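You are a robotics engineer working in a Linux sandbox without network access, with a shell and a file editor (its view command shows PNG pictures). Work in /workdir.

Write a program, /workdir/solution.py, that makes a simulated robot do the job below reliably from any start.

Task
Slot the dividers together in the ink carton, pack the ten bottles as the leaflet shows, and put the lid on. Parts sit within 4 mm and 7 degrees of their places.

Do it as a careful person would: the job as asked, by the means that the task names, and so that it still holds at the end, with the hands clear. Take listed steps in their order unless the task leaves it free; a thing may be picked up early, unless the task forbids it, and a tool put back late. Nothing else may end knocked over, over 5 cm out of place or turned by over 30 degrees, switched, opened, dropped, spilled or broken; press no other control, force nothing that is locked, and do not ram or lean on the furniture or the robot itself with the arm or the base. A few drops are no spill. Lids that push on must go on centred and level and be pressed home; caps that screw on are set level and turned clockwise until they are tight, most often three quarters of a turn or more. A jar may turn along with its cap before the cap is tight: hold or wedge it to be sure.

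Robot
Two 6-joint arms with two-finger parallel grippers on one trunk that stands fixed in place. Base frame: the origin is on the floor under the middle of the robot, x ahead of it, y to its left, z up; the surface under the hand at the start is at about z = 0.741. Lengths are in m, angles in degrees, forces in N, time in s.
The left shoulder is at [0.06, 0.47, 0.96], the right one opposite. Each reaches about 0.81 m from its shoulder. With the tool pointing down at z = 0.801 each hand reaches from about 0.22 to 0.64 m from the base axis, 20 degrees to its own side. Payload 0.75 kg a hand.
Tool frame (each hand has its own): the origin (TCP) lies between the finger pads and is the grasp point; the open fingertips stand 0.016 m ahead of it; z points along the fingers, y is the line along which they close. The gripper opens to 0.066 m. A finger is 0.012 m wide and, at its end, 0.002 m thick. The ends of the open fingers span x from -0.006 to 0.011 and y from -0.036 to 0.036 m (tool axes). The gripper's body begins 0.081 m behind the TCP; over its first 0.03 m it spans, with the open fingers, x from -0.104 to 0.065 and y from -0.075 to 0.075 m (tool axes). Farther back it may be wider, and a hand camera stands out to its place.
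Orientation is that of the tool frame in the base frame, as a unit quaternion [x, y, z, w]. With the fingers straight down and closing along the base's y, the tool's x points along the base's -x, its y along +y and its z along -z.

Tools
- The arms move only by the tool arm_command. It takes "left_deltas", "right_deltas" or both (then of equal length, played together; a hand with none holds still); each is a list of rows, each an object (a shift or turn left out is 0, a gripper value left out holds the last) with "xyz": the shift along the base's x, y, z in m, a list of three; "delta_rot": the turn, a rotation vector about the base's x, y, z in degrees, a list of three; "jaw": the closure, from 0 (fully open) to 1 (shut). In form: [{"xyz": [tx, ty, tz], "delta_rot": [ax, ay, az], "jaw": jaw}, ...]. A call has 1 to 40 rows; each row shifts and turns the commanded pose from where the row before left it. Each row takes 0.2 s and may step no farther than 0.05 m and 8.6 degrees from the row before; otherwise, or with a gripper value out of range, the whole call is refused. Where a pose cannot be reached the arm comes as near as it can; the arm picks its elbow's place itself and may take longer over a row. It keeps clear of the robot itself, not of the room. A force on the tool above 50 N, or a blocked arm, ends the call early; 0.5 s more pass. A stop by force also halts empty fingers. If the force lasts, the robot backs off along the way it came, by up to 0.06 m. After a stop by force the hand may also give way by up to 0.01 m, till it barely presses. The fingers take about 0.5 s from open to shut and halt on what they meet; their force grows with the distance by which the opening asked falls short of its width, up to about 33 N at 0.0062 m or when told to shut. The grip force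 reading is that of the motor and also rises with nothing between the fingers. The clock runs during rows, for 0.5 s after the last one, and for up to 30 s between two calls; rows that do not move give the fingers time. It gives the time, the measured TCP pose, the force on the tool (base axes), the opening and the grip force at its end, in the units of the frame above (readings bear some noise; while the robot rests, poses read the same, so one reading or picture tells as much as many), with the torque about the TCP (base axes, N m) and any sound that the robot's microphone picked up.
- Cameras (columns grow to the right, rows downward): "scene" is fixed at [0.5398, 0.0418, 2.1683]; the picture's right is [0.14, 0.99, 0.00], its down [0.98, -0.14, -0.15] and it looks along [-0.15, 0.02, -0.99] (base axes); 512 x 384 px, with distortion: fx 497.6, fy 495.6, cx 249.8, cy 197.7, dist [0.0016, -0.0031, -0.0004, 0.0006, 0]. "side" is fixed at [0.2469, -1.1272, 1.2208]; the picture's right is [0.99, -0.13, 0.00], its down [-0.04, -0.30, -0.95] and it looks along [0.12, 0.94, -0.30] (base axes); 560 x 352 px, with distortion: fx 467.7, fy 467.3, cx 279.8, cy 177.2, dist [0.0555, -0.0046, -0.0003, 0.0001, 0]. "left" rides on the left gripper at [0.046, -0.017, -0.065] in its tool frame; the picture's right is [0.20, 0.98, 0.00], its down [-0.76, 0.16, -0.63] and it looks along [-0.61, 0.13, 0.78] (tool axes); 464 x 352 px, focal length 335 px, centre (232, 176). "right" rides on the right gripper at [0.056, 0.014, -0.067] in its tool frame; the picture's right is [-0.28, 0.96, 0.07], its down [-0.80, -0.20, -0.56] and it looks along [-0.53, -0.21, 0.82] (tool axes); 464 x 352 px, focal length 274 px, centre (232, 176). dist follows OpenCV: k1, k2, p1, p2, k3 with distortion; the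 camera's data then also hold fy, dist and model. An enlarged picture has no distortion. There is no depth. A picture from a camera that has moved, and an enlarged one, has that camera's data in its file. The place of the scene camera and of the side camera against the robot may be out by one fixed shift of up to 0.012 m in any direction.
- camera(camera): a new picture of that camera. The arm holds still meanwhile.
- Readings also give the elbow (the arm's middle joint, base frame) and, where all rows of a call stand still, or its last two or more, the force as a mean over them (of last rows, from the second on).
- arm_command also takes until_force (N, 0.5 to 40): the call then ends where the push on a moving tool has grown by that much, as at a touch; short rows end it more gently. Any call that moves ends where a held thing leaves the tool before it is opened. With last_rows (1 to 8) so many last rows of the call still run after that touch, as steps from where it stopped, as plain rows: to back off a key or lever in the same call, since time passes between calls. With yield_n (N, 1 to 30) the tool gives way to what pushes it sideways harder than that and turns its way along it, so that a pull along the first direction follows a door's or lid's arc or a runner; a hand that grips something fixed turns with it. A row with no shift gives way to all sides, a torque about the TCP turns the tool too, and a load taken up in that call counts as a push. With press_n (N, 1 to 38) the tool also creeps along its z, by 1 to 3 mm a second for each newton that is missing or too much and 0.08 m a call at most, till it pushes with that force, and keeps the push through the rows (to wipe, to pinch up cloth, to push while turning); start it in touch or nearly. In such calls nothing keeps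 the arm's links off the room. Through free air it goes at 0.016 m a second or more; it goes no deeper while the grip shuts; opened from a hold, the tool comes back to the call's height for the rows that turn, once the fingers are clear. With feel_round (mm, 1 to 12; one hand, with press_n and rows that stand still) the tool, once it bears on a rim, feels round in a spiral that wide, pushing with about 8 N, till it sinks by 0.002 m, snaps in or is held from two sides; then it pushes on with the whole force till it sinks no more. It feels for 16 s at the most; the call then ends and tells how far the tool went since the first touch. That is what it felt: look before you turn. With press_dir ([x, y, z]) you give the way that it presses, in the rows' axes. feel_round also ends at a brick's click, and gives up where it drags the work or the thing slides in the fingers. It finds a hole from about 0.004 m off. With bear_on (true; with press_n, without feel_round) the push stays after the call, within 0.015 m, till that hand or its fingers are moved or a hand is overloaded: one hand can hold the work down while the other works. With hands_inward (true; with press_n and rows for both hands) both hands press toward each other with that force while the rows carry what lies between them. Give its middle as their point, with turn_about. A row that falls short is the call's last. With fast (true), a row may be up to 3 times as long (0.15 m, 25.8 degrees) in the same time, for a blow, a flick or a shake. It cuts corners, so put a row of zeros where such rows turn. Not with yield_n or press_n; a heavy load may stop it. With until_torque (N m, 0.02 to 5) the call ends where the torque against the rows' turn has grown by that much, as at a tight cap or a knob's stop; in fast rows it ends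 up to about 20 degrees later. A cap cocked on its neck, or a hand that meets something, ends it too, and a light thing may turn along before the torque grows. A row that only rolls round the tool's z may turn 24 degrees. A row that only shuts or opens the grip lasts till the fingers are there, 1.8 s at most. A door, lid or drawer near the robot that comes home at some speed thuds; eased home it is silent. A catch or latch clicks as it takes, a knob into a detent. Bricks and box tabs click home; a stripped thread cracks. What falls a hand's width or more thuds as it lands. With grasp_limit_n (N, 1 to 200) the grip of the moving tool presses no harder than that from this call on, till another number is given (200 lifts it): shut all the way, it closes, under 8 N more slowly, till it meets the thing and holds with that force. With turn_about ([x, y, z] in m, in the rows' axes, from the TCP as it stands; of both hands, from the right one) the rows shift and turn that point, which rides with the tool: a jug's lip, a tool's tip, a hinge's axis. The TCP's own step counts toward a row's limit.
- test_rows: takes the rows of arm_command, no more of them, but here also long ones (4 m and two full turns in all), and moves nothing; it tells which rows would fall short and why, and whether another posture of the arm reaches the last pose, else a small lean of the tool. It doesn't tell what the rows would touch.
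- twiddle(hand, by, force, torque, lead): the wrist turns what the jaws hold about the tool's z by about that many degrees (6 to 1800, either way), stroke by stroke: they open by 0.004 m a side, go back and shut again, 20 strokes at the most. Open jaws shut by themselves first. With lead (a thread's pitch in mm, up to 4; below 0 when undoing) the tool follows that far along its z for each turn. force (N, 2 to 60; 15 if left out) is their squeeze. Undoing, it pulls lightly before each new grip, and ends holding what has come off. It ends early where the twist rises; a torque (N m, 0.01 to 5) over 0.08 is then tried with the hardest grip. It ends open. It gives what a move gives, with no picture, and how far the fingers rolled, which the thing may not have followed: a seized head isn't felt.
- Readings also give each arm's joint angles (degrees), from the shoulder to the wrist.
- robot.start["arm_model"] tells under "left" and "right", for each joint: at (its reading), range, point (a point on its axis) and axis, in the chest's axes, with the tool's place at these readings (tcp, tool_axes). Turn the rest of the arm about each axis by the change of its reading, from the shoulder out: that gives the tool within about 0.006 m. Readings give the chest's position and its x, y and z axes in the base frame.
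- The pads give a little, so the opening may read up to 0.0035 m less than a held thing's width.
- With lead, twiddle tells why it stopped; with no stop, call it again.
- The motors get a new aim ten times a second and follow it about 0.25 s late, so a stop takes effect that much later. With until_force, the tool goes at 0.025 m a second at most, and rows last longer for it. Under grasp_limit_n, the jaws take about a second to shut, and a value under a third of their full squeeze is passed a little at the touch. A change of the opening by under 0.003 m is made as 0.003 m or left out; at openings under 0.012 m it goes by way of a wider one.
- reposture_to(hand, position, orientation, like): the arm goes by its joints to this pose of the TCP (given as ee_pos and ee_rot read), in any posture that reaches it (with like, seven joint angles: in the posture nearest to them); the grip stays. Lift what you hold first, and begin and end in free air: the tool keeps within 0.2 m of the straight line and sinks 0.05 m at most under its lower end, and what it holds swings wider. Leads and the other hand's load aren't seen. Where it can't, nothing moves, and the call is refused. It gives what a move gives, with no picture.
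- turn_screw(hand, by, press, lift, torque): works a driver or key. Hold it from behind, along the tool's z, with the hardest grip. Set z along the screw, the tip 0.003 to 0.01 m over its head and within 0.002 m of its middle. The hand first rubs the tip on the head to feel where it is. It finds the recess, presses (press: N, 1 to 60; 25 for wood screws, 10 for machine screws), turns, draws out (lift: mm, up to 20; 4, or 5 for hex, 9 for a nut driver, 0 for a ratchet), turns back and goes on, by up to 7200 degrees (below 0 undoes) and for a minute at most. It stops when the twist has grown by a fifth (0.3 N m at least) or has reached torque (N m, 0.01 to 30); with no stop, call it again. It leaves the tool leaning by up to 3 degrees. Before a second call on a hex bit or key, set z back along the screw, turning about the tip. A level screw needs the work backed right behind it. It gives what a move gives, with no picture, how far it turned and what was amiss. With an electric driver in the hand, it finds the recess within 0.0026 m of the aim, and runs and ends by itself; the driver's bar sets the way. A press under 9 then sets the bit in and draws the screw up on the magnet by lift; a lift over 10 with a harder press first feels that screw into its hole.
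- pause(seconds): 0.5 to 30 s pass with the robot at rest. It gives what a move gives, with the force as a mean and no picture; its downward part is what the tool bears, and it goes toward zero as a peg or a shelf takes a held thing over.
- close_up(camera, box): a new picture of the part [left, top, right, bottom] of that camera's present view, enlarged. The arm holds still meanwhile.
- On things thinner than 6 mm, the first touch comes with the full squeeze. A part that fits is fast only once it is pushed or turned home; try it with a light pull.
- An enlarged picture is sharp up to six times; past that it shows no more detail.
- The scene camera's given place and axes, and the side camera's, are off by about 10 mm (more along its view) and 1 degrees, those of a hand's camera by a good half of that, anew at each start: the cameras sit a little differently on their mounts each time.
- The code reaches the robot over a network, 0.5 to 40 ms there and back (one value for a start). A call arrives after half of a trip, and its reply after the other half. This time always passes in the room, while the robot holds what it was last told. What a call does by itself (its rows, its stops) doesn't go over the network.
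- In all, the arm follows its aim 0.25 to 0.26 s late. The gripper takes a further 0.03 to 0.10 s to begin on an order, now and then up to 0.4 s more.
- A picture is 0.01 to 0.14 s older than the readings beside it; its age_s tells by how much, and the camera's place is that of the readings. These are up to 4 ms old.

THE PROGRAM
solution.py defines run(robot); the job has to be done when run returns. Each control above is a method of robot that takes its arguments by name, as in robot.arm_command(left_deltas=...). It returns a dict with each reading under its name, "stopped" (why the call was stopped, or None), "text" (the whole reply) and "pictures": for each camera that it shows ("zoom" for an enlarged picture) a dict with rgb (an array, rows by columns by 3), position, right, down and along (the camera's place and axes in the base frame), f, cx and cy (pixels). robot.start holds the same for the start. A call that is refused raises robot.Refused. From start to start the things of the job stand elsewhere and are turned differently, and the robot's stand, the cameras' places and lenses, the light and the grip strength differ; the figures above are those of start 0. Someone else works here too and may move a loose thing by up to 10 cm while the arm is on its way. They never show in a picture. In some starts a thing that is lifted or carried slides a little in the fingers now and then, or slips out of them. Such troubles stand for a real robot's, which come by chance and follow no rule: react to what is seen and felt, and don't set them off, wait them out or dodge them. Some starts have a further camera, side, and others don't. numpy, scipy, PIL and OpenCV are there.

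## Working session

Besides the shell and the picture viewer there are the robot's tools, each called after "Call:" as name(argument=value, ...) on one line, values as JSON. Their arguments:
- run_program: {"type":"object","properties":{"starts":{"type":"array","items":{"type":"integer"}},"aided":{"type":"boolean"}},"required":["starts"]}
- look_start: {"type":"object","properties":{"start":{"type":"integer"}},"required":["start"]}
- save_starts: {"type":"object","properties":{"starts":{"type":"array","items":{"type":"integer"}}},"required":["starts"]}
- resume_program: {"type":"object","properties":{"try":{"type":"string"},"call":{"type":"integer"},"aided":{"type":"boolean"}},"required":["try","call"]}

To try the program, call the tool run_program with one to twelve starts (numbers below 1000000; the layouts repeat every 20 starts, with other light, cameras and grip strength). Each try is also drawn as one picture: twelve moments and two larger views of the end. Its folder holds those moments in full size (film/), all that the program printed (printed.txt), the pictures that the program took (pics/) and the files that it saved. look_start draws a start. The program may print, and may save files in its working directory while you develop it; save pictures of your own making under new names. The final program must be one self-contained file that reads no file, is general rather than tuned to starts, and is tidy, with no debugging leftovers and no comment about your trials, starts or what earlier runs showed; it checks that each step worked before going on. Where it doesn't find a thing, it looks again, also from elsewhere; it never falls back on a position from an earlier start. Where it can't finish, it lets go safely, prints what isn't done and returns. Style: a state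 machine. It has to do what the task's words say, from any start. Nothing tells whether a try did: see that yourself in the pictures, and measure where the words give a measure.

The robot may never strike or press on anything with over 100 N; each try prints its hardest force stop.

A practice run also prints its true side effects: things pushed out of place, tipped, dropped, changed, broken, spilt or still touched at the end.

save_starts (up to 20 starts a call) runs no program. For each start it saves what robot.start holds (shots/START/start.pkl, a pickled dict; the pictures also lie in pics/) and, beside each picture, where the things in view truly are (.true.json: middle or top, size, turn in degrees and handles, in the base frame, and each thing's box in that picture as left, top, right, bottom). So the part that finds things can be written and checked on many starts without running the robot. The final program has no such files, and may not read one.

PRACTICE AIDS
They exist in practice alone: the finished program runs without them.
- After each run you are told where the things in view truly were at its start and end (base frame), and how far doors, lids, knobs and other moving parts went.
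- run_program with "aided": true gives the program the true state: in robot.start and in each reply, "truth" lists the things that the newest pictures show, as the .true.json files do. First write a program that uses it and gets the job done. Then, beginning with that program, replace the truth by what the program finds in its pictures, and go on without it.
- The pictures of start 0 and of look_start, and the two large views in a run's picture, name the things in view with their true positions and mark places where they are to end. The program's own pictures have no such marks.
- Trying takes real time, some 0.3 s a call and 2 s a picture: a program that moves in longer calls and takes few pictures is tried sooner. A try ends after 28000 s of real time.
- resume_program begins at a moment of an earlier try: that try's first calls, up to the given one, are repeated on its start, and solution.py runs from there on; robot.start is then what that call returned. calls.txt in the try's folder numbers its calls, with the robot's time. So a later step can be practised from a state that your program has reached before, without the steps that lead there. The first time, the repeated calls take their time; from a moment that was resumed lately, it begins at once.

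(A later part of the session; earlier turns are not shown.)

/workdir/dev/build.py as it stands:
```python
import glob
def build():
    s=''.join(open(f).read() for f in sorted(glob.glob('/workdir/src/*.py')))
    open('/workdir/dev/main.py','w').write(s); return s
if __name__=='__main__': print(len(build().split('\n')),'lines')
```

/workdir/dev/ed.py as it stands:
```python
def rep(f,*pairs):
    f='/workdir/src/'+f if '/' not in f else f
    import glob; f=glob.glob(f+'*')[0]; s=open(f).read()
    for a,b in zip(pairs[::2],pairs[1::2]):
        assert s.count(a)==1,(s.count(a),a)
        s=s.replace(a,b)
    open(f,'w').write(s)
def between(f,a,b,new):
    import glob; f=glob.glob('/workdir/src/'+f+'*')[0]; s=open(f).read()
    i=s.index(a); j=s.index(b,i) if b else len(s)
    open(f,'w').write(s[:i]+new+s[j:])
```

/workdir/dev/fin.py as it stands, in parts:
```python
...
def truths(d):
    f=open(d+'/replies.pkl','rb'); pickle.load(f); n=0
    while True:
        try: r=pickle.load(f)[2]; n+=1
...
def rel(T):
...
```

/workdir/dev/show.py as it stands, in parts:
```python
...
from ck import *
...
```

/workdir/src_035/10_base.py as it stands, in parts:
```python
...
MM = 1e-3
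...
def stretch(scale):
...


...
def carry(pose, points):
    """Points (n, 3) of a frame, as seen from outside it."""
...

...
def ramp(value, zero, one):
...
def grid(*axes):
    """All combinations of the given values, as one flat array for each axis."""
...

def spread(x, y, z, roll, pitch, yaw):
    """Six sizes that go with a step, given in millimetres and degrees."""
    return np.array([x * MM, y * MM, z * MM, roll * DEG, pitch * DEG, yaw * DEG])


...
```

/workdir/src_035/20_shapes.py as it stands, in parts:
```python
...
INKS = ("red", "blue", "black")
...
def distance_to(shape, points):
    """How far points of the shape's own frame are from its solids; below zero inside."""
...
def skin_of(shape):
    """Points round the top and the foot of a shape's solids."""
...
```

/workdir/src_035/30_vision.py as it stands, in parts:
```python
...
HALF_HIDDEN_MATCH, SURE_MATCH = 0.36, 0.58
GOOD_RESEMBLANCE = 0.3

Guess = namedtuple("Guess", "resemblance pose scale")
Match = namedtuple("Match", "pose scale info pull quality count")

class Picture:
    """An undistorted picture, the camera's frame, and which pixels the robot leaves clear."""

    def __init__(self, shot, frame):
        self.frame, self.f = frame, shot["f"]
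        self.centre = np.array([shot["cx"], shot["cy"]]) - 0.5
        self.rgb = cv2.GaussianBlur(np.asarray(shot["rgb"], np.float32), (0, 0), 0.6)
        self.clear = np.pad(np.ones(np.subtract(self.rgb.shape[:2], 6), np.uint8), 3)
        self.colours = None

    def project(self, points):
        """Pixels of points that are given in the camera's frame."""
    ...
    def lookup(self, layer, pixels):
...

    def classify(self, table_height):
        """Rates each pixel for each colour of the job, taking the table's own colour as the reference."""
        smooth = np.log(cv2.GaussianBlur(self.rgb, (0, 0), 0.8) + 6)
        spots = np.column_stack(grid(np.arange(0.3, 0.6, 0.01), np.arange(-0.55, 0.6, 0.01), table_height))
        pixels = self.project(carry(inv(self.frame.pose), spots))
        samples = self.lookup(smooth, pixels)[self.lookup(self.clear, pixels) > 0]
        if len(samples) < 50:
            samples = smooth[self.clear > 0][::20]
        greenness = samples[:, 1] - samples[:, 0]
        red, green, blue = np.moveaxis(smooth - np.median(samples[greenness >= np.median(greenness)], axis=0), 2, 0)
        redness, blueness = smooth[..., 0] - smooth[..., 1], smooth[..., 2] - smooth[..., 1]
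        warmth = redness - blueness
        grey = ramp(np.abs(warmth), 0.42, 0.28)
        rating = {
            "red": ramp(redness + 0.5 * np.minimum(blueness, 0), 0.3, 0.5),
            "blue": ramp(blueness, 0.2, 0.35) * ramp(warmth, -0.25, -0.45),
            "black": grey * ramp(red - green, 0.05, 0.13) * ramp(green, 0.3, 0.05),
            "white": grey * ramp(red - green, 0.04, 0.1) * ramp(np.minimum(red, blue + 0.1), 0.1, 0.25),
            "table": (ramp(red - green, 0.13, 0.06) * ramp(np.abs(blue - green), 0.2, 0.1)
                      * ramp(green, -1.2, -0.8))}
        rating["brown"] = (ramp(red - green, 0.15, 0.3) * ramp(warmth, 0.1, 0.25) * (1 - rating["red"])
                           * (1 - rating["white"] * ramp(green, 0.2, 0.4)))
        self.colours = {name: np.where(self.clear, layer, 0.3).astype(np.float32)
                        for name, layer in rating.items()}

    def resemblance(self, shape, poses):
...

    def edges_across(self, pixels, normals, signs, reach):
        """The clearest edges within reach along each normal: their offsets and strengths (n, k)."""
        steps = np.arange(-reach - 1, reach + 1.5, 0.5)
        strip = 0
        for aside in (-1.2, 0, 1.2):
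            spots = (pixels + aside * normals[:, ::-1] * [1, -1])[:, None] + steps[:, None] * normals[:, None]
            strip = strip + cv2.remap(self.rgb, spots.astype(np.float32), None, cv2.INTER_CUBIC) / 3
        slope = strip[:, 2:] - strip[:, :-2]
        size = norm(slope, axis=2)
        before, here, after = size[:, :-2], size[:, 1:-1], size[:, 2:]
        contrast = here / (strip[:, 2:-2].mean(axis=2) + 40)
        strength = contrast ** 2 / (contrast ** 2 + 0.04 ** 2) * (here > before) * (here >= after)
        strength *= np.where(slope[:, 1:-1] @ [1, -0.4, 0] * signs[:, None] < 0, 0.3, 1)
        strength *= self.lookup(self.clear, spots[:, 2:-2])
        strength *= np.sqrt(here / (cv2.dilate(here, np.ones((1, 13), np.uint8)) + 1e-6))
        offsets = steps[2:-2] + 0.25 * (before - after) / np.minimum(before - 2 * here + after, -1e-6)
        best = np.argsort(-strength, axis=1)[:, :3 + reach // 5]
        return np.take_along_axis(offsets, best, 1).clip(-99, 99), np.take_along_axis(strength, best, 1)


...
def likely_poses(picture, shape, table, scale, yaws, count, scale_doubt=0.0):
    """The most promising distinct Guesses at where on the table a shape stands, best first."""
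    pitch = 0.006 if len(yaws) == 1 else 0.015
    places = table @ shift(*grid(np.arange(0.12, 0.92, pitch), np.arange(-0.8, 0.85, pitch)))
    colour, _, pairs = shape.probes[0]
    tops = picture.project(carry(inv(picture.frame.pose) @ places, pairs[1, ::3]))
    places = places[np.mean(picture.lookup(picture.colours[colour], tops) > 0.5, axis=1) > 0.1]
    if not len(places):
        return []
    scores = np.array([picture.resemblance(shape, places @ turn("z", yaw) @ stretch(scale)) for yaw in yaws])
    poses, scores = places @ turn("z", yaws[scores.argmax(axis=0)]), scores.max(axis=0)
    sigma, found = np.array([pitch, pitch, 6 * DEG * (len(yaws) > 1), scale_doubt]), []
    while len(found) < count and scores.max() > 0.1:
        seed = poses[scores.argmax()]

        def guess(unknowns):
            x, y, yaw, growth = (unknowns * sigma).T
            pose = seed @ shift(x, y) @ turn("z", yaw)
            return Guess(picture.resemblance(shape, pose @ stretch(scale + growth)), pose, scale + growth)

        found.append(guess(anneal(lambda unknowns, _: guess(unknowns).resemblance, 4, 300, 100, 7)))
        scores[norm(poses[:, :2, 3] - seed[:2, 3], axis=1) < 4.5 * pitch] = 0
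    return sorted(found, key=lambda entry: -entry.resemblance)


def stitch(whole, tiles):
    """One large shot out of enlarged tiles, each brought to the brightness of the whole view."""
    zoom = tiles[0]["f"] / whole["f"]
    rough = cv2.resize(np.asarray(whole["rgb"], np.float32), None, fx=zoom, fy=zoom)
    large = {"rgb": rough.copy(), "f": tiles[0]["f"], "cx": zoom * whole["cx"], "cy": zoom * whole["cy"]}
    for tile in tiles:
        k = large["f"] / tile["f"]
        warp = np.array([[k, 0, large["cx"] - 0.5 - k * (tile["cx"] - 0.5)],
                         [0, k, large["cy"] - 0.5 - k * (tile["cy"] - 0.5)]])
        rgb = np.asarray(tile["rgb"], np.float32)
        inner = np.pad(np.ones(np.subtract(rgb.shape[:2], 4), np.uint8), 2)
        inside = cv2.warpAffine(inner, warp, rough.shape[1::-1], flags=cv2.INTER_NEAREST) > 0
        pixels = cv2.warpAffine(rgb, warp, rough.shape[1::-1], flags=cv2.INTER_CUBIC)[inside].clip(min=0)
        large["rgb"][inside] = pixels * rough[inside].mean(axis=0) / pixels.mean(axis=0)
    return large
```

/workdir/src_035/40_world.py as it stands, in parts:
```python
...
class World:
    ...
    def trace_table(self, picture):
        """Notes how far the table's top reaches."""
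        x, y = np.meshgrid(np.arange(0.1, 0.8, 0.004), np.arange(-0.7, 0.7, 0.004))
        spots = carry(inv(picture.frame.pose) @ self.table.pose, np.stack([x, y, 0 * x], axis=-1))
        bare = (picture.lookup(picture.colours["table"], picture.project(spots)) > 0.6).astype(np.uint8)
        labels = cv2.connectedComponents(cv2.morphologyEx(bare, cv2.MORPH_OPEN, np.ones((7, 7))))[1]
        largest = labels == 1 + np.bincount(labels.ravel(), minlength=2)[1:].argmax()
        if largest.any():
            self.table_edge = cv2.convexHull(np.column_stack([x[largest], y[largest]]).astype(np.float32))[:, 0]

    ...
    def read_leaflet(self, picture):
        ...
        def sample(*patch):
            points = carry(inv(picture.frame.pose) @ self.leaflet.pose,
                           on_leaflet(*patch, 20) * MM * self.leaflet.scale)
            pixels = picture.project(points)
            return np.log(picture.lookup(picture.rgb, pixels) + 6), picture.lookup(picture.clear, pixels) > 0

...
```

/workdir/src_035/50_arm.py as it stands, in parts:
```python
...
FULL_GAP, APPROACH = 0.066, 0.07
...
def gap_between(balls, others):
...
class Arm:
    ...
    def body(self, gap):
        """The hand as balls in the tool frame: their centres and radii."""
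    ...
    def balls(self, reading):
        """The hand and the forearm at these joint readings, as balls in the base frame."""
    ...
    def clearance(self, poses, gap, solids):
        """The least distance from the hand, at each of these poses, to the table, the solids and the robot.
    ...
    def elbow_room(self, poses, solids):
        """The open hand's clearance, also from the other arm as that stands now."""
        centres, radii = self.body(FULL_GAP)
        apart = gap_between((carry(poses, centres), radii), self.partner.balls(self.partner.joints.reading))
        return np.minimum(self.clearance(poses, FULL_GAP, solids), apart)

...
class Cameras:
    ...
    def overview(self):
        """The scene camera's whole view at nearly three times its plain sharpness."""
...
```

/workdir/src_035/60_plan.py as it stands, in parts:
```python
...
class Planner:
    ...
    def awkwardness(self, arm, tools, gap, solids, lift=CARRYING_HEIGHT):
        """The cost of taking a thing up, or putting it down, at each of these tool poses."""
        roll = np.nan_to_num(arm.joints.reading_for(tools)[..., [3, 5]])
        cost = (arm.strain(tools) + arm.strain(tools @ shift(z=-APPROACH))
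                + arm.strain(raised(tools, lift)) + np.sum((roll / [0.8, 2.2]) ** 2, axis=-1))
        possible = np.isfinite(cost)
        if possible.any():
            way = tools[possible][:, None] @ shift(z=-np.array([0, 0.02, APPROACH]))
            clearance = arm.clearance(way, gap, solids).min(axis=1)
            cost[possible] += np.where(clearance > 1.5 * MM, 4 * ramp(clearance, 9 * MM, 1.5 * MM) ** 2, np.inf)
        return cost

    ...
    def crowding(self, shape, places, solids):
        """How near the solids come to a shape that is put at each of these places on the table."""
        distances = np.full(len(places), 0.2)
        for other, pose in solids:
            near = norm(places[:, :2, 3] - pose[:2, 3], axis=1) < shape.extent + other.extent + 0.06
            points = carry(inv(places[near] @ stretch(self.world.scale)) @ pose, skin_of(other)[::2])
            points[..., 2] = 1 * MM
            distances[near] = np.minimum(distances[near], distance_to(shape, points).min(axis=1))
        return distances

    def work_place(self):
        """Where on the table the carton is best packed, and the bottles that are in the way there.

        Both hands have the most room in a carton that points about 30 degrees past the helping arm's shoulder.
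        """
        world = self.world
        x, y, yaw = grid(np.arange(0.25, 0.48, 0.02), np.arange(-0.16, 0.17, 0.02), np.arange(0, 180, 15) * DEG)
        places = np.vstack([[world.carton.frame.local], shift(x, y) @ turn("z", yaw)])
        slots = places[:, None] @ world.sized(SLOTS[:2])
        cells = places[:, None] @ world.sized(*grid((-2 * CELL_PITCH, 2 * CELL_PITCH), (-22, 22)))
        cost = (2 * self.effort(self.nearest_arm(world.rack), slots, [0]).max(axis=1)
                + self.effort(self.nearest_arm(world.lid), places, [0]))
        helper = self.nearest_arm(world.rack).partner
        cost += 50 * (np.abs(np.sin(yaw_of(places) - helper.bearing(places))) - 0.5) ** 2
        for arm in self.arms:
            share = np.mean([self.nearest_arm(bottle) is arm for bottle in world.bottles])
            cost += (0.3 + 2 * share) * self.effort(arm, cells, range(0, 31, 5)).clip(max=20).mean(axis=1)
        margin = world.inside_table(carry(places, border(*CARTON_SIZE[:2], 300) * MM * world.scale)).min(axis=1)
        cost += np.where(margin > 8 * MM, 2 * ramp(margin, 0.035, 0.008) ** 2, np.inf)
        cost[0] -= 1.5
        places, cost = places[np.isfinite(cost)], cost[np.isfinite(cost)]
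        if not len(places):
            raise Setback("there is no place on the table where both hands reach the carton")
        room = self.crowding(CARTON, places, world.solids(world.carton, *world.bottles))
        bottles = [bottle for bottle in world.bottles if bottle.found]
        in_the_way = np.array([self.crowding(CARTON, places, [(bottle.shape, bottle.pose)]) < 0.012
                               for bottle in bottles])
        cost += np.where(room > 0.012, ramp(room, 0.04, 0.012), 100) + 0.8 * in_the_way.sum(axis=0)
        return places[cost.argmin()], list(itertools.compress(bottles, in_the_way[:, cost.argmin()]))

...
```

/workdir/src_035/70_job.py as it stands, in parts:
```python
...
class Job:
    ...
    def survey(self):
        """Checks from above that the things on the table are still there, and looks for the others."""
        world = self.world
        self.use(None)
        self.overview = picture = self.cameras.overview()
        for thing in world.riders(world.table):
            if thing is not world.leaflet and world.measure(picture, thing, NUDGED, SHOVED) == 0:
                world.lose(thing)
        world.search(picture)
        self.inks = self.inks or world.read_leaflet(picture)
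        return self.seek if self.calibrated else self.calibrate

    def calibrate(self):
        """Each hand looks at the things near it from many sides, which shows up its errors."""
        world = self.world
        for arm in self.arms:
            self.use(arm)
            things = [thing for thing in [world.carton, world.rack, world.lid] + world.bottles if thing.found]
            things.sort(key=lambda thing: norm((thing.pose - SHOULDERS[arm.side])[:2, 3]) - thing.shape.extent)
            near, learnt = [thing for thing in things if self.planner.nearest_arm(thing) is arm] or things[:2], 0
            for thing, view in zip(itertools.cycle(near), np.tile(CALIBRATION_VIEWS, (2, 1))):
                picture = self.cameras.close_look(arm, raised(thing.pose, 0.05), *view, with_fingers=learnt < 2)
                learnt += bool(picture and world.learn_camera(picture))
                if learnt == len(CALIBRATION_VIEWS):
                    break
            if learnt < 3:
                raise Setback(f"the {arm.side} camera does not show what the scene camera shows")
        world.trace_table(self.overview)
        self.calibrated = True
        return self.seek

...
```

```bash
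cd /workdir/dev && python3 - <<'E'
from ed import *
rep('10','''def spread(x, y, z''','''def piecemeal(function, rows, size):
    """Applies a function to so many rows at a time, which saves memory."""
    return np.concatenate([function(part) for part in np.array_split(rows, 1 + len(rows) // size)])


def spread(x, y, z''')
between('30','''    def classify(self''','''    def edges_across''','''    def classify(self, table_height):
        """Rates each pixel for each colour of the job, taking the table's own colour as the reference."""
        smooth = cv2.GaussianBlur(self.rgb, (0, 0), 0.8)
        spots = np.column_stack(grid(np.arange(0.3, 0.6, 0.01), np.arange(-0.55, 0.6, 0.01), table_height))
        pixels = self.project(carry(inv(self.frame.pose), spots))
        samples = self.lookup(smooth, pixels)[self.lookup(self.clear, pixels) > 0]
        tones = tone_of(samples if len(samples) >= 50 else smooth[self.clear > 0][::20])
        greenness = tones[:, 1] - tones[:, 0]
        table = np.median(tones[greenness >= np.median(greenness)], axis=0)
        self.ratings = piecemeal(lambda rgb: np.uint8(255 * rate_colours(tone_of(rgb), table)), smooth, 50)
        self.ratings[self.clear == 0] = round(255 * 0.3)

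    def rating(self, colour, points):
        """How surely points that are given in the camera's frame have this colour."""
        return self.lookup(self.ratings[..., COLOURS.index(colour)], self.project(points)) / 255

    def resemblance(self, shape, poses):
        """How well the colours speak for the shape at each of these poses; 1 at best."""
        poses, total = inv(self.frame.pose) @ poses, 0
        for colour, weight, pairs in shape.probes:
            seen = [self.rating(colour, carry(poses, points)) for points in pairs]
            total = total + weight * np.minimum(*seen).mean(axis=-1)
        return total

''')
rep('30','''GOOD_RESEMBLANCE = 0.3
''','''GOOD_RESEMBLANCE = 0.3
COLOURS = INKS + ("white", "brown", "table")
''','''class Picture:''','''def tone_of(rgb):
    return np.log(rgb + 6)


def rate_colours(tone, table):
    """How surely pixels have each of the COLOURS, given their tone and that of the table."""
    red, green, blue = np.moveaxis(tone - table, -1, 0)
    redness, blueness = tone[..., 0] - tone[..., 1], tone[..., 2] - tone[..., 1]
    warmth = redness - blueness
    is_grey = ramp(np.abs(warmth), 0.42, 0.28)
    is_red = ramp(redness + 0.5 * np.minimum(blueness, 0), 0.3, 0.5)
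    is_blue = ramp(blueness, 0.2, 0.35) * ramp(warmth, -0.25, -0.45)
    is_black = is_grey * ramp(red - green, 0.05, 0.13) * ramp(green, 0.3, 0.05)
    is_white = is_grey * ramp(red - green, 0.04, 0.1) * ramp(np.minimum(red, blue + 0.1), 0.1, 0.25)
    is_brown = (ramp(red - green, 0.15, 0.3) * ramp(warmth, 0.1, 0.25)
                * (1 - is_red) * (1 - is_white * ramp(green, 0.2, 0.4)))
    is_table = ramp(red - green, 0.13, 0.06) * ramp(np.abs(blue - green), 0.2, 0.1) * ramp(green, -1.2, -0.8)
    return np.stack([is_red, is_blue, is_black, is_white, is_brown, is_table], axis=-1)


class Picture:''','self.colours = None','self.ratings = None',
'''    tops = picture.project(carry(inv(picture.frame.pose) @ places, pairs[1, ::3]))
    places = places[np.mean(picture.lookup(picture.colours[colour], tops) > 0.5, axis=1) > 0.1]
''','''    seen = inv(picture.frame.pose) @ places
    shares = piecemeal(lambda part: np.mean(picture.rating(colour, carry(part, pairs[1, ::3])) > 0.5, 1), seen, 4000)
    places = places[shares > 0.1]
''')
between('30','def stitch',None,'''def stitch(whole, tiles):
    """One large shot out of enlarged tiles, each brought to the brightness of the whole view."""
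    zoom = tiles[0]["f"] / whole["f"]
    rough = cv2.resize(np.uint8(whole["rgb"]), None, fx=zoom, fy=zoom)
    large = {"rgb": rough.copy(), "f": tiles[0]["f"], "cx": zoom * whole["cx"], "cy": zoom * whole["cy"]}
    for tile in tiles:
        k, rgb = large["f"] / tile["f"], np.uint8(tile["rgb"])
        warp = np.array([[k, 0, large["cx"] - 0.5 - k * (tile["cx"] - 0.5)],
                         [0, k, large["cy"] - 0.5 - k * (tile["cy"] - 0.5)]])
        inner = np.pad(np.ones(np.subtract(rgb.shape[:2], 4), np.uint8), 2)
        inside = cv2.warpAffine(inner, warp, rough.shape[1::-1], flags=cv2.INTER_NEAREST) > 0
        pixels = cv2.warpAffine(rgb, warp, rough.shape[1::-1], flags=cv2.INTER_CUBIC)[inside]
        large["rgb"][inside] = np.rint(pixels * rough[inside].mean(axis=0) / pixels.mean(axis=0)).clip(max=255)
    return large
''')
rep('40','''(picture.lookup(picture.colours["table"], picture.project(spots)) > 0.6).astype(np.uint8)''','''np.uint8(picture.rating("table", spots) > 0.6)''',
'''np.log(picture.lookup(picture.rgb, pixels) + 6)''','''tone_of(picture.lookup(picture.rgb, pixels))''')
rep('60','''            clearance = arm.clearance(way, gap, solids).min(axis=1)
''','''            clearance = piecemeal(lambda part: arm.clearance(part, gap, solids), way, 40).min(axis=1)
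''')
between('60','''        distances = np.full(len(places), 0.2)''','''    def work_place''','''        def nearest(backs):
            points = carry(backs, skin)
            points[..., 2] = 1 * MM
            return distance_to(shape, points).min(axis=1)

        distances, backs = np.full(len(places), 0.2), inv(places @ stretch(self.world.scale))
        for other, pose in solids:
            near = norm(places[:, :2, 3] - pose[:2, 3], axis=1) < shape.extent + other.extent + 0.06
            skin = carry(pose, skin_of(other)[::2])
            distances[near] = np.minimum(distances[near], piecemeal(nearest, backs[near], 50000 // len(skin)))
        return distances

''')
E
cd /workdir; grep -n "colours" src/* dev/dbg.py dev/show.py| grep -v '"""'; grep -n "def gap_between" -A4 src/50*; python3 dev/build.py; export OMP_NUM_THREADS=1;  time python3 dev/mem.py runs/032_start406 480
```

```text
src/30_vision.py:18:def rate_colours(tone, table):
src/30_vision.py:68:        self.ratings = piecemeal(lambda rgb: np.uint8(255 * rate_colours(tone_of(rgb), table)), smooth, 50)
29:def gap_between(balls, others):
30-    distances = norm(balls[0][..., None, :] - others[0], axis=-1)
31-    return np.min(distances - balls[1][:, None] - others[1], axis=(-2, -1))
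32-
33-
2240 lines
after import 79
57 Setback: the left arm is held back.
59 Setback: the left arm is held back.
61 Setback: the left arm is held back.
travel own 10 abs 45
stitch own 20 abs 28
__init__ own 37 abs 50
overview own 47 abs 50
classify own 38 abs 61
trace_table own 5 abs 40
resemblance own 15 abs 49
likely_poses own 16 abs 49
edges_across own 12 abs 46
match_outline own 28 abs 61
search own 38 abs 61
viewpoint own 39 abs 75
align own 13 abs 49
effort own 8 abs 43
crowding own 11 abs 45
work_place own 12 abs 45
awkwardness own 9 abs 41
best_move own 9 abs 41
rss 169 max 169
real	0m30.318s
user	0m30.382s
sys	0m0.096s
```

```bash
cd /workdir/dev && python3 - <<'E'
from ed import *
rep('50','''        centres, radii = self.body(FULL_GAP)
        apart = gap_between((carry(poses, centres), radii), self.partner.balls(self.partner.joints.reading))
''','''        (centres, radii), partner = self.body(FULL_GAP), self.partner.balls(self.partner.joints.reading)
        apart = piecemeal(lambda part: gap_between((carry(part, centres), radii), partner), poses, 20)
''')
rep('70','''        self.overview = picture = self.cameras.overview()
''','''        picture = self.cameras.overview()
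''','''        return self.seek if self.calibrated else self.calibrate
''','''        self.overview = None if self.calibrated else picture
        return self.seek if self.calibrated else self.calibrate
''','''        self.calibrated = True
''','''        self.overview, self.calibrated = None, True
''')
E
cd /workdir; python3 dev/build.py; export OMP_NUM_THREADS=1; NT=1 python3 dev/mem.py runs/032_start406 60 | tail -1;  grep -E "^[0-9]+ t" /tmp/rp/log.txt | head -6 | cut -c1-220;  grep -E "^[0-9]+ t" runs/032_start406/log.txt | head -6 | cut -c1-220; ls dev; ls shots | tr '\n' ' '
```

```text
2241 lines
rss 105 max 158
12 t12 SURVEY>calibrate missing [] ['blue', 'black', 'red']
42 t128 CALIBRATE>seek L 207.5 [0.3 -0.5 0.1 2.8 0.9 0.1] [0.2 -0.6 -0.2 2.8 -0.5 -1.9]
42 t128 SEEK>choose 
42 t128 CHOOSE>choose_work_place 
42 t128 CHOOSE_WORK_PLACE>inspect left carton cost 0.3 at [437.7 106.3] -> table [350 40 -105] q [-53.5 52.4 58.1 -2.5 68.6 51.7] tilt 0
45 t141 INSPECT>grasp 
12 t12 SURVEY>calibrate missing [] ['blue', 'black', 'red']
42 t128 CALIBRATE>seek L 207.5 [0.5 -0.5 0.1 2.8 0.9 0.1] [0.3 -0.6 -0.2 2.8 -0.5 -1.9]
42 t128 SEEK>choose 
42 t128 CHOOSE>choose_work_place 
42 t128 CHOOSE_WORK_PLACE>inspect left carton cost 0.1 at [446.9 109.4] -> table [350 60 -90] q [-52.3 46.6 69.3 -2.5 63.1 38] tilt 0
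45 t141 INSPECT>grasp 
__pycache__
al.py
arm1.py
bot.py
build.py
ck.py
dbg.py
e1.py
e2.py
ed.py
exp_aided1.py
fin.py
harness.py
held_data.py
hooks_putback.py
j2.py
j3.py
j4.py
j5.py
jdata.py
kin0.py
launch.sh
lg.py
low.py
main.py
mem.py
moved.py
qs.py
rr.py
show.py
slid.py
slipraw.py
sum.py
surveys.py
t2.py
t3.py
t_cal.py
t_cal2.py
t_cal3.py
t_cal4.py
t_detect.py
t_dims.py
t_f0.py
t_f1.py
t_f2.py
t_fing.py
t_held2.py
t_ik.py
t_keep.py
t_rack.py
t_sag.py
t_slide.py
t_stand.py
t_steady.py
t_sv.py
tr.py
0 1 10 11 12 13 14 15 16 17 18 19 2 3 4 5 6 7 8 9 
```

```bash
cd /workdir/dev; cat surveys.py; echo ----; cat t_sv.py; echo ---; cat dbg.py | head -40; echo; cat fin.py; cat sum.py
```

```text
import sys,pickle,glob,time,os; sys.path[:0]=['/workdir/dev','/workdir']
import build; build.build()
from dbg import *
from mont import mont
np.set_printoptions(precision=2,suppress=True,linewidth=170)
def surveys():
    for d in sorted(glob.glob('/workdir/runs/010_*')):
        s=pickle.load(open(d+'/survey.pkl','rb')); yield d.split('start')[1],stitch(s['full'],s['tiles']),camera_pose(s['full']),s['truth']
    for d in ('126','47'):
        s=pickle.load(open(f'/workdir/runs/012_start{d}/cal.pkl','rb')); yield d,s['big'],camera_pose(s['whole']),s['truth']
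----
from harness import *
Arm.follow=lambda s,r,touching=False,**o: s.drive(r,**o)
for d in sys.argv[1:]:
    R=Replay(d,13); job=Job(R); t=time.time(); job.survey(); w=job.world
    N,E=compare(w,R.start['truth']); e=norm(E,axis=1)
    print(d[-3:],'%.0fs'%(time.time()-t),[t.name for t in w.things if not t.found],np.sort(e)[[len(e)//2,-1]],N[e.argmax()],E[e.argmax()],np.array([tilt_of(t.pose)/DEG for t in w.dividers]),sum(b.is_lying for b in w.bottles),'L %.1f'%(w.scale*220),R.start['truth'][0]['size'][0])
---
import sys; sys.path[:0]=['/workdir/dev','/workdir']
import main
from main import *
def overlay(w,p,things=None,k=2,crop=None):
    im=cv2.resize(p.rgb.clip(0,255).astype('u1')[...,::-1].copy(),None,fx=k,fy=k,interpolation=cv2.INTER_CUBIC)
    for c in cv2.findContours(p.clear,cv2.RETR_LIST,cv2.CHAIN_APPROX_SIMPLE)[0]: cv2.polylines(im,[(c*k).astype('i4')],True,(255,0,255))
    allp=[]
    for t in things or [t for t in w.things if t.found and t.shape is not LEAFLET]:
        o=Outline(p,t.shape,t.pose,w.scale,w.solids(t))
        if not len(o.pixels): continue
        off,st=p.edges_across(o.pixels,o.normals,o.signs,5); f,s=closest_edges(off,st,np.zeros(len(off)),2*np.hypot(.35,.15e-3*o.per_metre))
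        for q,g in zip(o.pixels,s):
            u,v=((q+.5)*k).astype(int); im[max(v,0):v+1,max(u,0):u+1]=(0,255,0) if g>0.35 else (255,255,0) if g>0.12 else (255,0,255)
        allp.append(o.pixels)
    if crop and allp:
        a=np.vstack(allp)*k; lo=np.maximum(a.min(0)-crop,0).astype(int); hi=(a.max(0)+crop).astype(int); im=im[lo[1]:hi[1],lo[0]:hi[0]]
    return im
def compare(w,truth,rigid=True):
    A=[];B=[];N=[]
    for t in w.things:
        c=[u for u in truth if u['name'].split()[-1]==t.name.split()[-1] and ('divider' not in t.name or u['name']==t.name)]
        if not t.found or not c: continue
        h={'carton':CARTON_SIZE[2],'divider':CARD_HEIGHT,'bottle':BOTTLE_HEIGHT}[t.name.split()[-1]]
        p=(t.pose@w.sized(z=h/2))[:3,3]; u=min(c,key=lambda u:norm(u['centre']-p)); A.append(p);B.append(u['centre']);N.append(t.name)
    A=np.array(A);B=np.array(B)
    if rigid:
        R=Rotation.align_vectors(B-B.mean(0),A-A.mean(0))[0]; A=R.apply(A-A.mean(0))+B.mean(0)
    return N,(A-B)*1000

"""fin.py RUN...: true final offsets in the carton"""
import sys,glob,pickle,numpy as np
def truths(d):
    f=open(d+'/replies.pkl','rb'); pickle.load(f); n=0
    while True:
        try: r=pickle.load(f)[2]; n+=1
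        except EOFError: return
        if r.get('truth'): yield n,r['truth']
def rel(T):
    c=[u for u in T if 'carton' in u['name']]
    if not c: return []
    c=c[0]; a=np.radians(c['yaw']); R=np.array([[np.cos(a),np.sin(a)],[-np.sin(a),np.cos(a)]]); out=[]
    if c['size'][0]<c['size'][1]: R=R[::-1]*[[1],[-1]]
    s=max(c['size'][:2])/.22
    for u in T:
        p=R@np.subtract(u['centre'],c['centre'])[:2]*1000
        if u is c or abs(p[0])>110 or abs(p[1])>45 or u['centre'][2]-c['centre'][2]>.03: continue
        if 'bottle' in u['name']: e=(p[0]-43.35*s*round(p[0]/43.35/s),abs(p[1])-21.8*s); y=0
        elif 'short' in u['name']: e=(p[0]-43.35*s*(np.floor(p[0]/43.35/s)+.5),p[1]); y=(u['yaw']-c['yaw']+45)%90-45
        else: e=p; y=(u['yaw']-c['yaw']+45)%90-45
        out.append((u['name'],p,np.hypot(*e),y,u['tilt']))
    return out
if __name__=='__main__':
  for d in sorted(sum([glob.glob('/workdir/runs/'+a+'*') for a in sys.argv[1:]],[])):
    best=[]
    for n,T in truths(d):
        o=rel(T)
        if len(o)>=len(best): best=o
    f=lambda k:[x for x in sorted(best,key=lambda x:x[1][0]) if k in x[0]]
    print(d[-3:],len(best),'bottles max %.1f'%max([x[2] for x in f('bottle')]+[0]),'tilt',max([x[4] for x in best]+[0]),'long',['%.1f/%.0f'%x[2:4] for x in f('long')],'short',' '.join('%.1f/%.0f'%x[2:4] for x in f('short')))
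import glob,sys,re,collections
for d in sorted(sum([glob.glob('/workdir/runs/'+a+'*') for a in sys.argv[1:] if a!='-f'],[])):
    L=open(d+'/log.txt').read().split('\n'); out=[]
    for l in L:
        m=re.match(r'(\d+) t\d+ CHOOSE\w*>(inspect|steady) (\w)\w+ (\w+).* cost (\S+) .*-> (\w+)',l)
        if m: out.append('%s:%s.%s%s%s'%(m[1],m[3],m[4][:4],'~' if m[6]=='table' else '','(alone)' if 'FIRST_SHORT>insp' in l else ''))
        elif out:
            for k,c in (('BACK_OFF','B'),('STAND_UP>lower','S'),('Setback','!'),(' EASE>','E'),('PUT_BACK','P'),('INSPECT>choose','M')):
                if k in l: out[-1]+=c
    print('==',d.split('/')[-1],[l for l in L if l[:1].isdigit()][-1][:26],' '.join(o for o in out if re.search(r'[~BS!EPM(]',o))[:420]); F=collections.defaultdict(list)
    for l in L:
        if 'FAIL' in l and int(l.split()[1])>45: F[' '.join(l.split(' q')[0].split()[2:])].append(int(l.split()[1]))
    if '-f' in sys.argv: print('  fails',{k:v[:6]+([len(v)*-1] if len(v)>6 else []) for k,v in F.items()})
```

```bash
cd /workdir; ls runs/035_start616/film; ls runs/035_start616/pics | grep -v -E 'zoom.(png|json)' | head -20; ls runs/035_start616/pics | tail -4; export OMP_NUM_THREADS=1; cd dev; python3 t_sv.py ../runs/032_* 2>&1 | cut -c1-150
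```

```text
00_0s.png
01_31s.png
02_83s.png
03_121s.png
04_152s.png
05_222s.png
06_283s.png
07_389s.png
08_487s.png
09_602s.png
10_829s.png
11_908s.png
000_left.json
000_left.png
000_right.json
000_right.png
000_scene.json
000_scene.png
000_side.json
000_side.png
691_zoom.json
691_zoom.png
709_zoom.json
709_zoom.png
402 7s [] [1.5 2.2] black bottle [ 0.2  2.2 -0.0] [0.2 0.1 0.2 1.0 0.1] 0 L 222.2 0.224
403 8s [] [3.0 4.3] short divider [ 1.2 -4.1  0.1] [0.2 0.1 0.1 0.1 0.1] 0 L 214.0 0.217
404 6s [] [ 6.4 18.9] short divider [-17.6   6.8  -0.0] [0.0 0.0 0.1 0.1 0.1] 0 L 210.8 0.212
405 8s [] [ 6.3 20.8] short divider [-17.2  11.6  -0.1] [0.0 0.1 0.1 0.0 0.2] 0 L 217.9 0.22
406 9s [] [4.3 5.0] red bottle [-2.4 -4.4  0.0] [0.1 0.1 0.1 0.1 0.1] 0 L 209.8 0.208
407 8s [] [1.2 1.7] blue bottle [-1.2  1.2 -0.0] [0.1 0.1 0.1 0.3 0.3] 0 L 216.3 0.218
409 8s ['bottle'] [3.4 4.9] blue bottle [ 1.9 -4.5 -0.2] [0.1 0.1 0.2 0.0 0.1] 0 L 215.3 0.213
410 9s [] [0.4 1.0] blue bottle [ 0.5 -0.8  0.0] [0.0 0.7 0.0 0.1 0.2] 0 L 214.8 0.215
412 8s [] [1.8 2.9] blue bottle [ 0.1 -2.8 -0.3] [0.1 0.6 0.1 0.2 0.1] 0 L 213.7 0.213
413 9s [] [1.3 2.6] red bottle [ 0.1  2.6 -0.0] [0.1 0.1 0.1 0.2 0.4] 0 L 221.8 0.223
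511 8s ['bottle'] [0.5 1.3] blue bottle [ 0.3 -1.2  0.2] [0.1 0.1 0.2 0.0 0.1] 0 L 209.0 0.209
519 9s [] [2.3 3.7] red bottle [-0.7 -3.6 -0.2] [0.1 0.1 0.0 0.0 0.1] 0 L 215.1 0.214
```

```bash
cd /workdir; grep -h -m1 SURVEY runs/032_*/log.txt | cut -c1-100; cat > dev/endoff.py <<'E'
"""endoff.py < text: per line 'start: cx cy yaw | 5 x (x y yaw) | 10 x (x y)' in mm"""
import sys,numpy as np
np.set_printoptions(precision=1,suppress=True,linewidth=200)
for l in sys.stdin:
    if ':' not in l: continue
    n,r=l.split(':'); c,d,b=[np.array(x.split(),float) for x in r.split('|')]; d=d.reshape(-1,3); b=b.reshape(-1,2)
    a=np.radians(c[2]); R=np.array([[np.cos(a),np.sin(a)],[-np.sin(a),np.cos(a)]])
    D=(d[:,:2]-c[:2])@R.T; B=(b-c[:2])@R.T; k=np.floor(D[1:,0]/43)+.5; p=k@D[1:,0]/(k@k)
    D[1:,0]-=k*p; kb=np.round(B[:,0]/p); B[:,0]-=kb*p; cells={(x,y>0) for x,y in zip(kb,B[:,1])}; B[:,1]-=np.sign(B[:,1])*21.8*p/43.35
    print(n,'pitch %.1f'%p,'cells',len(cells),'div %.1f'%np.hypot(*D.T).max(),'yaw',(d[:,2]-c[2]+45)%90-45,'bottles',np.sort(np.hypot(*B.T))[::-1][:5],B[np.hypot(*B.T).argmax()])
E
python3 dev/endoff.py <<'E'
600: 348 29 -150 | 348 29 -150 368 40 -60 330 19 120 292 -4 120 405 61 121 | 434 53 374 71 360 11 322 -10 300 27 397 31 413 92 337 48 285 -33 262 5
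601: 337 37 -89 | 337 36 -90 338 15 -179 337 57 -180 338 -26 -180 337 99 -179 | 357 120 358 78 316 36 317 -46 359 -6 316 78 316 119 359 37 360 -48 317 -6
608: 312 43 -88 | 312 43 91 311 65 2 312 22 -178 314 -22 -179 311 108 -179 | 288 87 288 128 334 45 293 -44 335 -1 332 87 332 130 290 43 291 -1 337 -43
611: 338 20 30 | 337 21 30 320 10 -61 355 30 -60 284 -10 120 391 51 120 | 384 23 420 43 328 39 314 -18 257 -3 364 58 399 78 348 3 293 17 278 -39
614: 357 23 -150 | 357 24 -149 339 13 120 375 34 119 304 -9 122 411 56 119 | 405 27 383 64 347 42 312 21 276 -2 419 84 440 51 368 5 333 -16 297 -38
615: 428 70 -150 | 428 70 -150 446 80 120 411 60 121 481 101 120 374 39 -60 | 509 92 473 74 440 53 402 33 346 48 490 130 453 109 419 88 382 68 368 11
616: 302 61 -89 | 302 62 -89 302 83 2 302 42 3 302 1 5 301 124 -1 | 281 104 282 143 282 60 282 21 281 -21 323 104 322 143 323 63 323 24 326 -16
617: 306 44 -89 | 305 43 -89 306 23 -178 305 64 1 306 -18 -179 304 105 1 | 285 86 326 128 327 45 329 -39 286 2 327 86 283 126 285 44 327 4 287 -37
602: 353 8 29 | 354 8 -150 373 19 119 334 -3 120 296 -25 118 411 41 120 | 402 11 380 49 304 6 288 -54 420 71 441 32 366 -11 266 -17 325 -32
605: 443 126 31 | 443 126 31 424 115 122 461 137 -59 387 93 -60 498 159 -59 | 506 189 491 130 453 108 381 64 395 121 470 167 528 151 431 143 416 83 357 101
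613: 329 11 -150 | 330 12 -150 349 23 121 311 1 120 272 -21 121 386 44 121 | 394 72 379 16 319 33 282 11 302 -28 356 54 417 36 340 -8 265 -51 242 -12
E
```

```text
12 t12 SURVEY>calibrate missing [] ['red', 'black', 'blue']
12 t12 SURVEY>calibrate missing [] ['blue', 'black', 'red']
12 t12 SURVEY>calibrate missing [] ['red', 'black', 'blue']
12 t12 SURVEY>calibrate missing [] ['blue', 'black', 'red']
12 t12 SURVEY>calibrate missing [] ['blue', 'black', 'red']
12 t12 SURVEY>calibrate missing [] ['red', 'black', 'blue']
12 t12 SURVEY>calibrate missing ['bottle'] ['red', 'black', 'blue']
12 t12 SURVEY>calibrate missing [] ['blue', 'black', 'red']
12 t12 SURVEY>calibrate missing [] ['red', 'black', 'blue']
12 t10 SURVEY>calibrate missing [] ['blue', 'black', 'red']
12 t12 SURVEY>calibrate missing ['bottle'] ['blue', 'black', 'red']
12 t12 SURVEY>calibrate missing [] ['blue', 'black', 'red']
600 pitch 43.4 cells 10 div 1.2 yaw [0. 0. 0. 0. 1.] bottles [1.8 1.5 1.4 1.4 1. ] [-1.4 -1.1]
601 pitch 41.7 cells 10 div 1.3 yaw [-1.  0. -1. -1.  0.] bottles [2.1 1.8 1.7 1.3 1.1] [2.  0.5]
608 pitch 43.3 cells 10 div 1.3 yaw [-1.  0.  0. -1. -1.] bottles [1.6 1.5 1.3 1.3 1.1] [-1.5 -0.7]
611 pitch 41.0 cells 10 div 1.4 yaw [ 0. -1.  0.  0.  0.] bottles [1.2 1.2 0.9 0.9 0.9] [ 1.2 -0.3]
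614 pitch 41.7 cells 10 div 1.7 yaw [ 1.  0. -1.  2. -1.] bottles [4.5 2.3 2.1 2.  1.9] [-2.4 -3.7]
615 pitch 41.1 cells 10 div 0.9 yaw [0. 0. 1. 0. 0.] bottles [1.9 1.7 1.6 1.5 1.3] [-1.9  0. ]
616 pitch 41.0 cells 10 div 1.8 yaw [ 0.  1.  2.  4. -2.] bottles [5.  3.6 2.4 2.1 2. ] [-4.6  2. ]
617 pitch 41.0 cells 10 div 1.4 yaw [0. 1. 0. 0. 0.] bottles [1.8 1.7 1.4 1.4 1.3] [-1.6  0.8]
602 pitch 44.3 cells 9 div 1.3 yaw [ 1.  0.  1. -1.  1.] bottles [2.3 2.  1.7 1.1 0.9] [ 2.2 -0.7]
605 pitch 43.0 cells 10 div 0.7 yaw [ 0.  1.  0. -1.  0.] bottles [2.6 1.8 1.4 1.3 1.3] [-2.2 -1.3]
613 pitch 43.8 cells 10 div 1.5 yaw [0. 1. 0. 1. 1.] bottles [3.4 3.1 2.4 2.1 1.9] [-3.1 -1.5]
```

```bash
cd /workdir/dev; cat bot.py; cat > drift.py <<'E'
"""drift.py RUN: per bottle true offset at its verify, before the lid, at the end; and est error"""
from fin import *
import re
np.set_printoptions(precision=1,suppress=True,linewidth=200)
A=[]
for d in sorted(sum([glob.glob('/workdir/runs/'+a+'*') for a in sys.argv[1:]],[])):
    L=open(d+'/log.txt').read(); ver=[int(x) for x in re.findall(r'(?m)^(\d+) t\d+ VERIFY',L)]; lid=int(re.findall(r'(?m)^(\d+) t\d+ CHOOSE>inspect \w+ lid.*seat',L)[0])
    first={};pre={};end={};yw={}
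    for n,T in truths(d):
        c=[u for u in T if u['name']=='ink carton']
        if not c: continue
        s=max(c[0]['size'][:2])/.22
        for name,p,e,y,t in rel(c+[u for u in T if 'carton' not in u['name']]):
            if 'short' in name: yw.setdefault(int(np.floor(p[0]/43)),[]).append((n,y))
            if 'bottle' not in name: continue
            k=(round(p[0]/43.35/s),np.sign(p[1])); o=p-np.array([43.35*k[0],21.8*k[1]])*s
            if n in ver: first.setdefault(k,o)
            if n<=lid: pre[k]=o
            if n>=ver[-1]: end[k]=o
    for k in first:
        if k in end: A.append(np.r_[first[k],pre[k],end[k]])
    print(d[-3:],' '.join('%.1f>%.1f>%.1f'%tuple(np.hypot(*x[k]) for x in(first,pre,end)) for k in first if k in end),'| yaw',[(next(y for n,y in v if n in ver),v[-1][1]) for v in yw.values()])
A=np.array(A); print('rms',np.sqrt((A**2).mean(0)))
for a,b in((0,2),(2,4)): print(np.sort(np.hypot(*(A[:,b:b+2]-A[:,a:a+2]).T))[::-1][:25])
E
python3 drift.py 032 | sed 's/np.float64//g'
```

```text
"""bot.py RUN...: bottle offsets at release (true, est) and at the end"""
from fin import *
import re
allr=[];allf=[]
for d in sorted(sum([glob.glob('/workdir/runs/'+a+'*') for a in sys.argv[1:]],[])):
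    hist={}
    for n,T in truths(d):
        c=[u for u in T if 'carton' in u['name']]
        if not c: continue
        s=max(c[0]['size'][:2])/.22
        for name,p,e,y,t in rel(T):
            if 'bottle' in name:
                k=(round(p[0]/43.35/s),int(np.sign(p[1]))); hist.setdefault(k,[]).append((n,p-np.multiply(k,[43.35*s,21.8*s])))
    log=open(d+'/log.txt').read(); out=[]
    ver=[(int(m[1]),np.array(m[2].split(),float)) for m in re.finditer(r'(\d+) t\d+ VERIFY>choose est \[(.*?)\] true',log)][-10:]
    for k,h in sorted(hist.items(),key=lambda kv:kv[1][0][0]):
        v=[x for x in ver if x[0]>h[0][0]]
        if not v: continue
        v=v[0]; r=[e for n,e in h if n<=v[0]][-1]; f=np.mean([e for n,e in h[-6:]],axis=0); allr.append(r); allf.append(f)
        out.append('%.1f/%.1f>%.1f'%(np.hypot(*v[1][:2]),np.hypot(*r),np.hypot(*f)))
    print(d[-3:],' '.join(out))
for a in (allr,allf): a=np.array(a); print('rms',a.std(axis=0).round(2),'pct',np.percentile(np.hypot(*a.T),[50,90,97,100]).round(1))
402 1.6>1.6>1.6 1.3>1.3>1.3 0.9>0.9>0.9 0.4>0.4>0.4 1.9>1.9>1.0 1.3>1.3>1.3 1.7>1.7>0.4 1.4>1.4>1.4 1.0>1.0>0.4 3.5>3.5>2.5 | yaw [(1.0, 1.0), (0.0, 1.0), (0.0, 0.0), (0.0, 0.0)]
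403 0.9>0.9>0.2 1.6>1.4>1.4 1.8>0.5>0.7 2.4>1.1>0.3 0.6>0.6>0.5 1.0>1.0>0.5 1.2>1.2>1.9 1.1>1.1>1.0 2.1>2.1>3.2 0.8>0.8>0.8 | yaw [(0.0, 0.0), (1.0, -2.0), (0.0, 0.0), (1.0, 0.0)]
404 1.0>1.0>1.8 1.9>2.9>1.9 0.7>1.3>2.2 1.8>2.4>2.8 0.5>0.5>0.9 0.5>0.5>0.5 1.5>1.5>0.7 0.3>0.3>0.3 0.4>1.4>0.4 0.2>0.2>1.5 | yaw [(0.0, 0.0), (1.0, 1.0), (0.0, 0.0), (1.0, 2.0)]
405 0.5>0.5>1.8 2.3>2.3>1.7 1.7>1.7>1.6 3.2>3.2>1.4 1.3>1.3>1.1 0.4>0.4>0.2 0.9>0.9>1.7 0.7>0.7>0.5 1.7>1.7>1.7 3.0>3.0>1.8 | yaw [(0.0, 0.0), (1.0, 1.0), (1.0, 1.0), (-1.0, 2.0)]
406 1.1>1.1>2.1 2.3>2.3>3.2 1.1>1.1>2.0 0.8>0.8>1.7 1.9>1.9>2.4 2.7>2.7>2.3 1.3>1.3>1.7 2.6>2.6>2.1 0.9>0.9>0.9 2.8>2.8>1.6 | yaw [(0.0, -1.0), (0.0, -1.0), (0.0, -1.0), (-1.0, -2.0)]
407 1.6>1.9>2.3 1.4>1.2>1.2 1.6>2.7>3.4 2.7>2.7>2.3 0.9>0.9>0.6 2.1>2.1>1.6 2.1>2.1>0.7 1.3>1.3>0.9 1.5>1.5>1.0 2.3>2.3>1.9 | yaw [(0.0, 2.0), (0.0, 0.0), (0.0, 0.0), (0.0, 0.0)]
409 0.9>0.9>1.1 0.9>0.9>0.1 2.3>2.3>1.1 1.3>1.3>0.1 0.9>0.9>1.3 2.3>2.3>1.1 1.4>1.4>0.9 2.0>2.0>1.4 1.1>1.1>2.3 1.1>1.1>0.9 | yaw [(0.0, 1.0), (0.0, 0.0), (0.0, 0.0), (0.0, -2.0)]
410 0.2>0.2>0.8 2.4>2.4>2.4 2.3>2.3>1.0 1.9>1.9>0.5 0.8>0.8>0.5 1.4>1.4>0.5 2.2>1.4>2.3 0.9>0.9>0.5 0.4>0.4>0.9 2.1>2.1>1.6 | yaw [(0.0, 0.0), (0.0, -1.0), (0.0, 0.0), (0.0, -1.0)]
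412 1.8>0.8>1.8 1.7>1.7>2.3 1.3>1.3>1.3 1.5>1.5>1.5 0.9>0.9>0.9 1.4>1.4>1.4 0.3>0.3>1.3 1.3>1.3>1.3 1.9>1.9>0.8 0.3>0.3>1.4 | yaw [(0.0, 1.0), (0.0, 1.0), (0.0, 0.0), (0.0, 1.0)]
413 1.2>0.3>0.9 2.3>2.3>2.2 1.2>1.2>1.5 1.5>1.5>1.0 0.1>0.1>1.1 1.1>1.1>2.1 1.4>1.4>1.4 0.1>0.1>1.0 0.8>0.8>1.4 0.1>0.1>0.1 | yaw [(0.0, 0.0), (0.0, 0.0), (1.0, 1.0), (0.0, 0.0)]
511 0.4>0.9>0.9 0.0>1.0>1.4 2.1>2.3>2.3 1.4>1.4>1.4 0.1>0.1>0.1 1.3>1.0>1.3 2.1>2.1>2.1 1.0>1.0>1.0 1.0>1.0>1.0 0.8>0.8>0.8 | yaw [(0.0, 0.0), (1.0, 0.0), (1.0, 2.0), (0.0, 0.0)]
519 1.3>1.4>0.7 0.7>0.7>1.0 0.8>0.8>1.6 1.0>1.0>0.8 0.9>0.9>1.4 1.4>1.4>0.9 2.9>2.9>3.5 2.7>2.7>2.1 0.4>0.4>0.4 3.0>3.0>1.6 | yaw [(0.0, 0.0), (0.0, 1.0), (0.0, 0.0), (0.0, 0.0)]
rms [1.1 1.1 1.1 1.1 1.  1.1]
[2.5 1.5 1.4 1.4 1.4 1.  1.  1.  1.  1.  1.  1.  1.  1.  1.  1.  1.  0.7 0.  0.  0.  0.  0.  0.  0. ]
[2.3 1.6 1.5 1.5 1.5 1.5 1.4 1.4 1.4 1.4 1.4 1.4 1.4 1.4 1.4 1.4 1.4 1.4 1.4 1.4 1.4 1.4 1.4 1.4 1.4]
```

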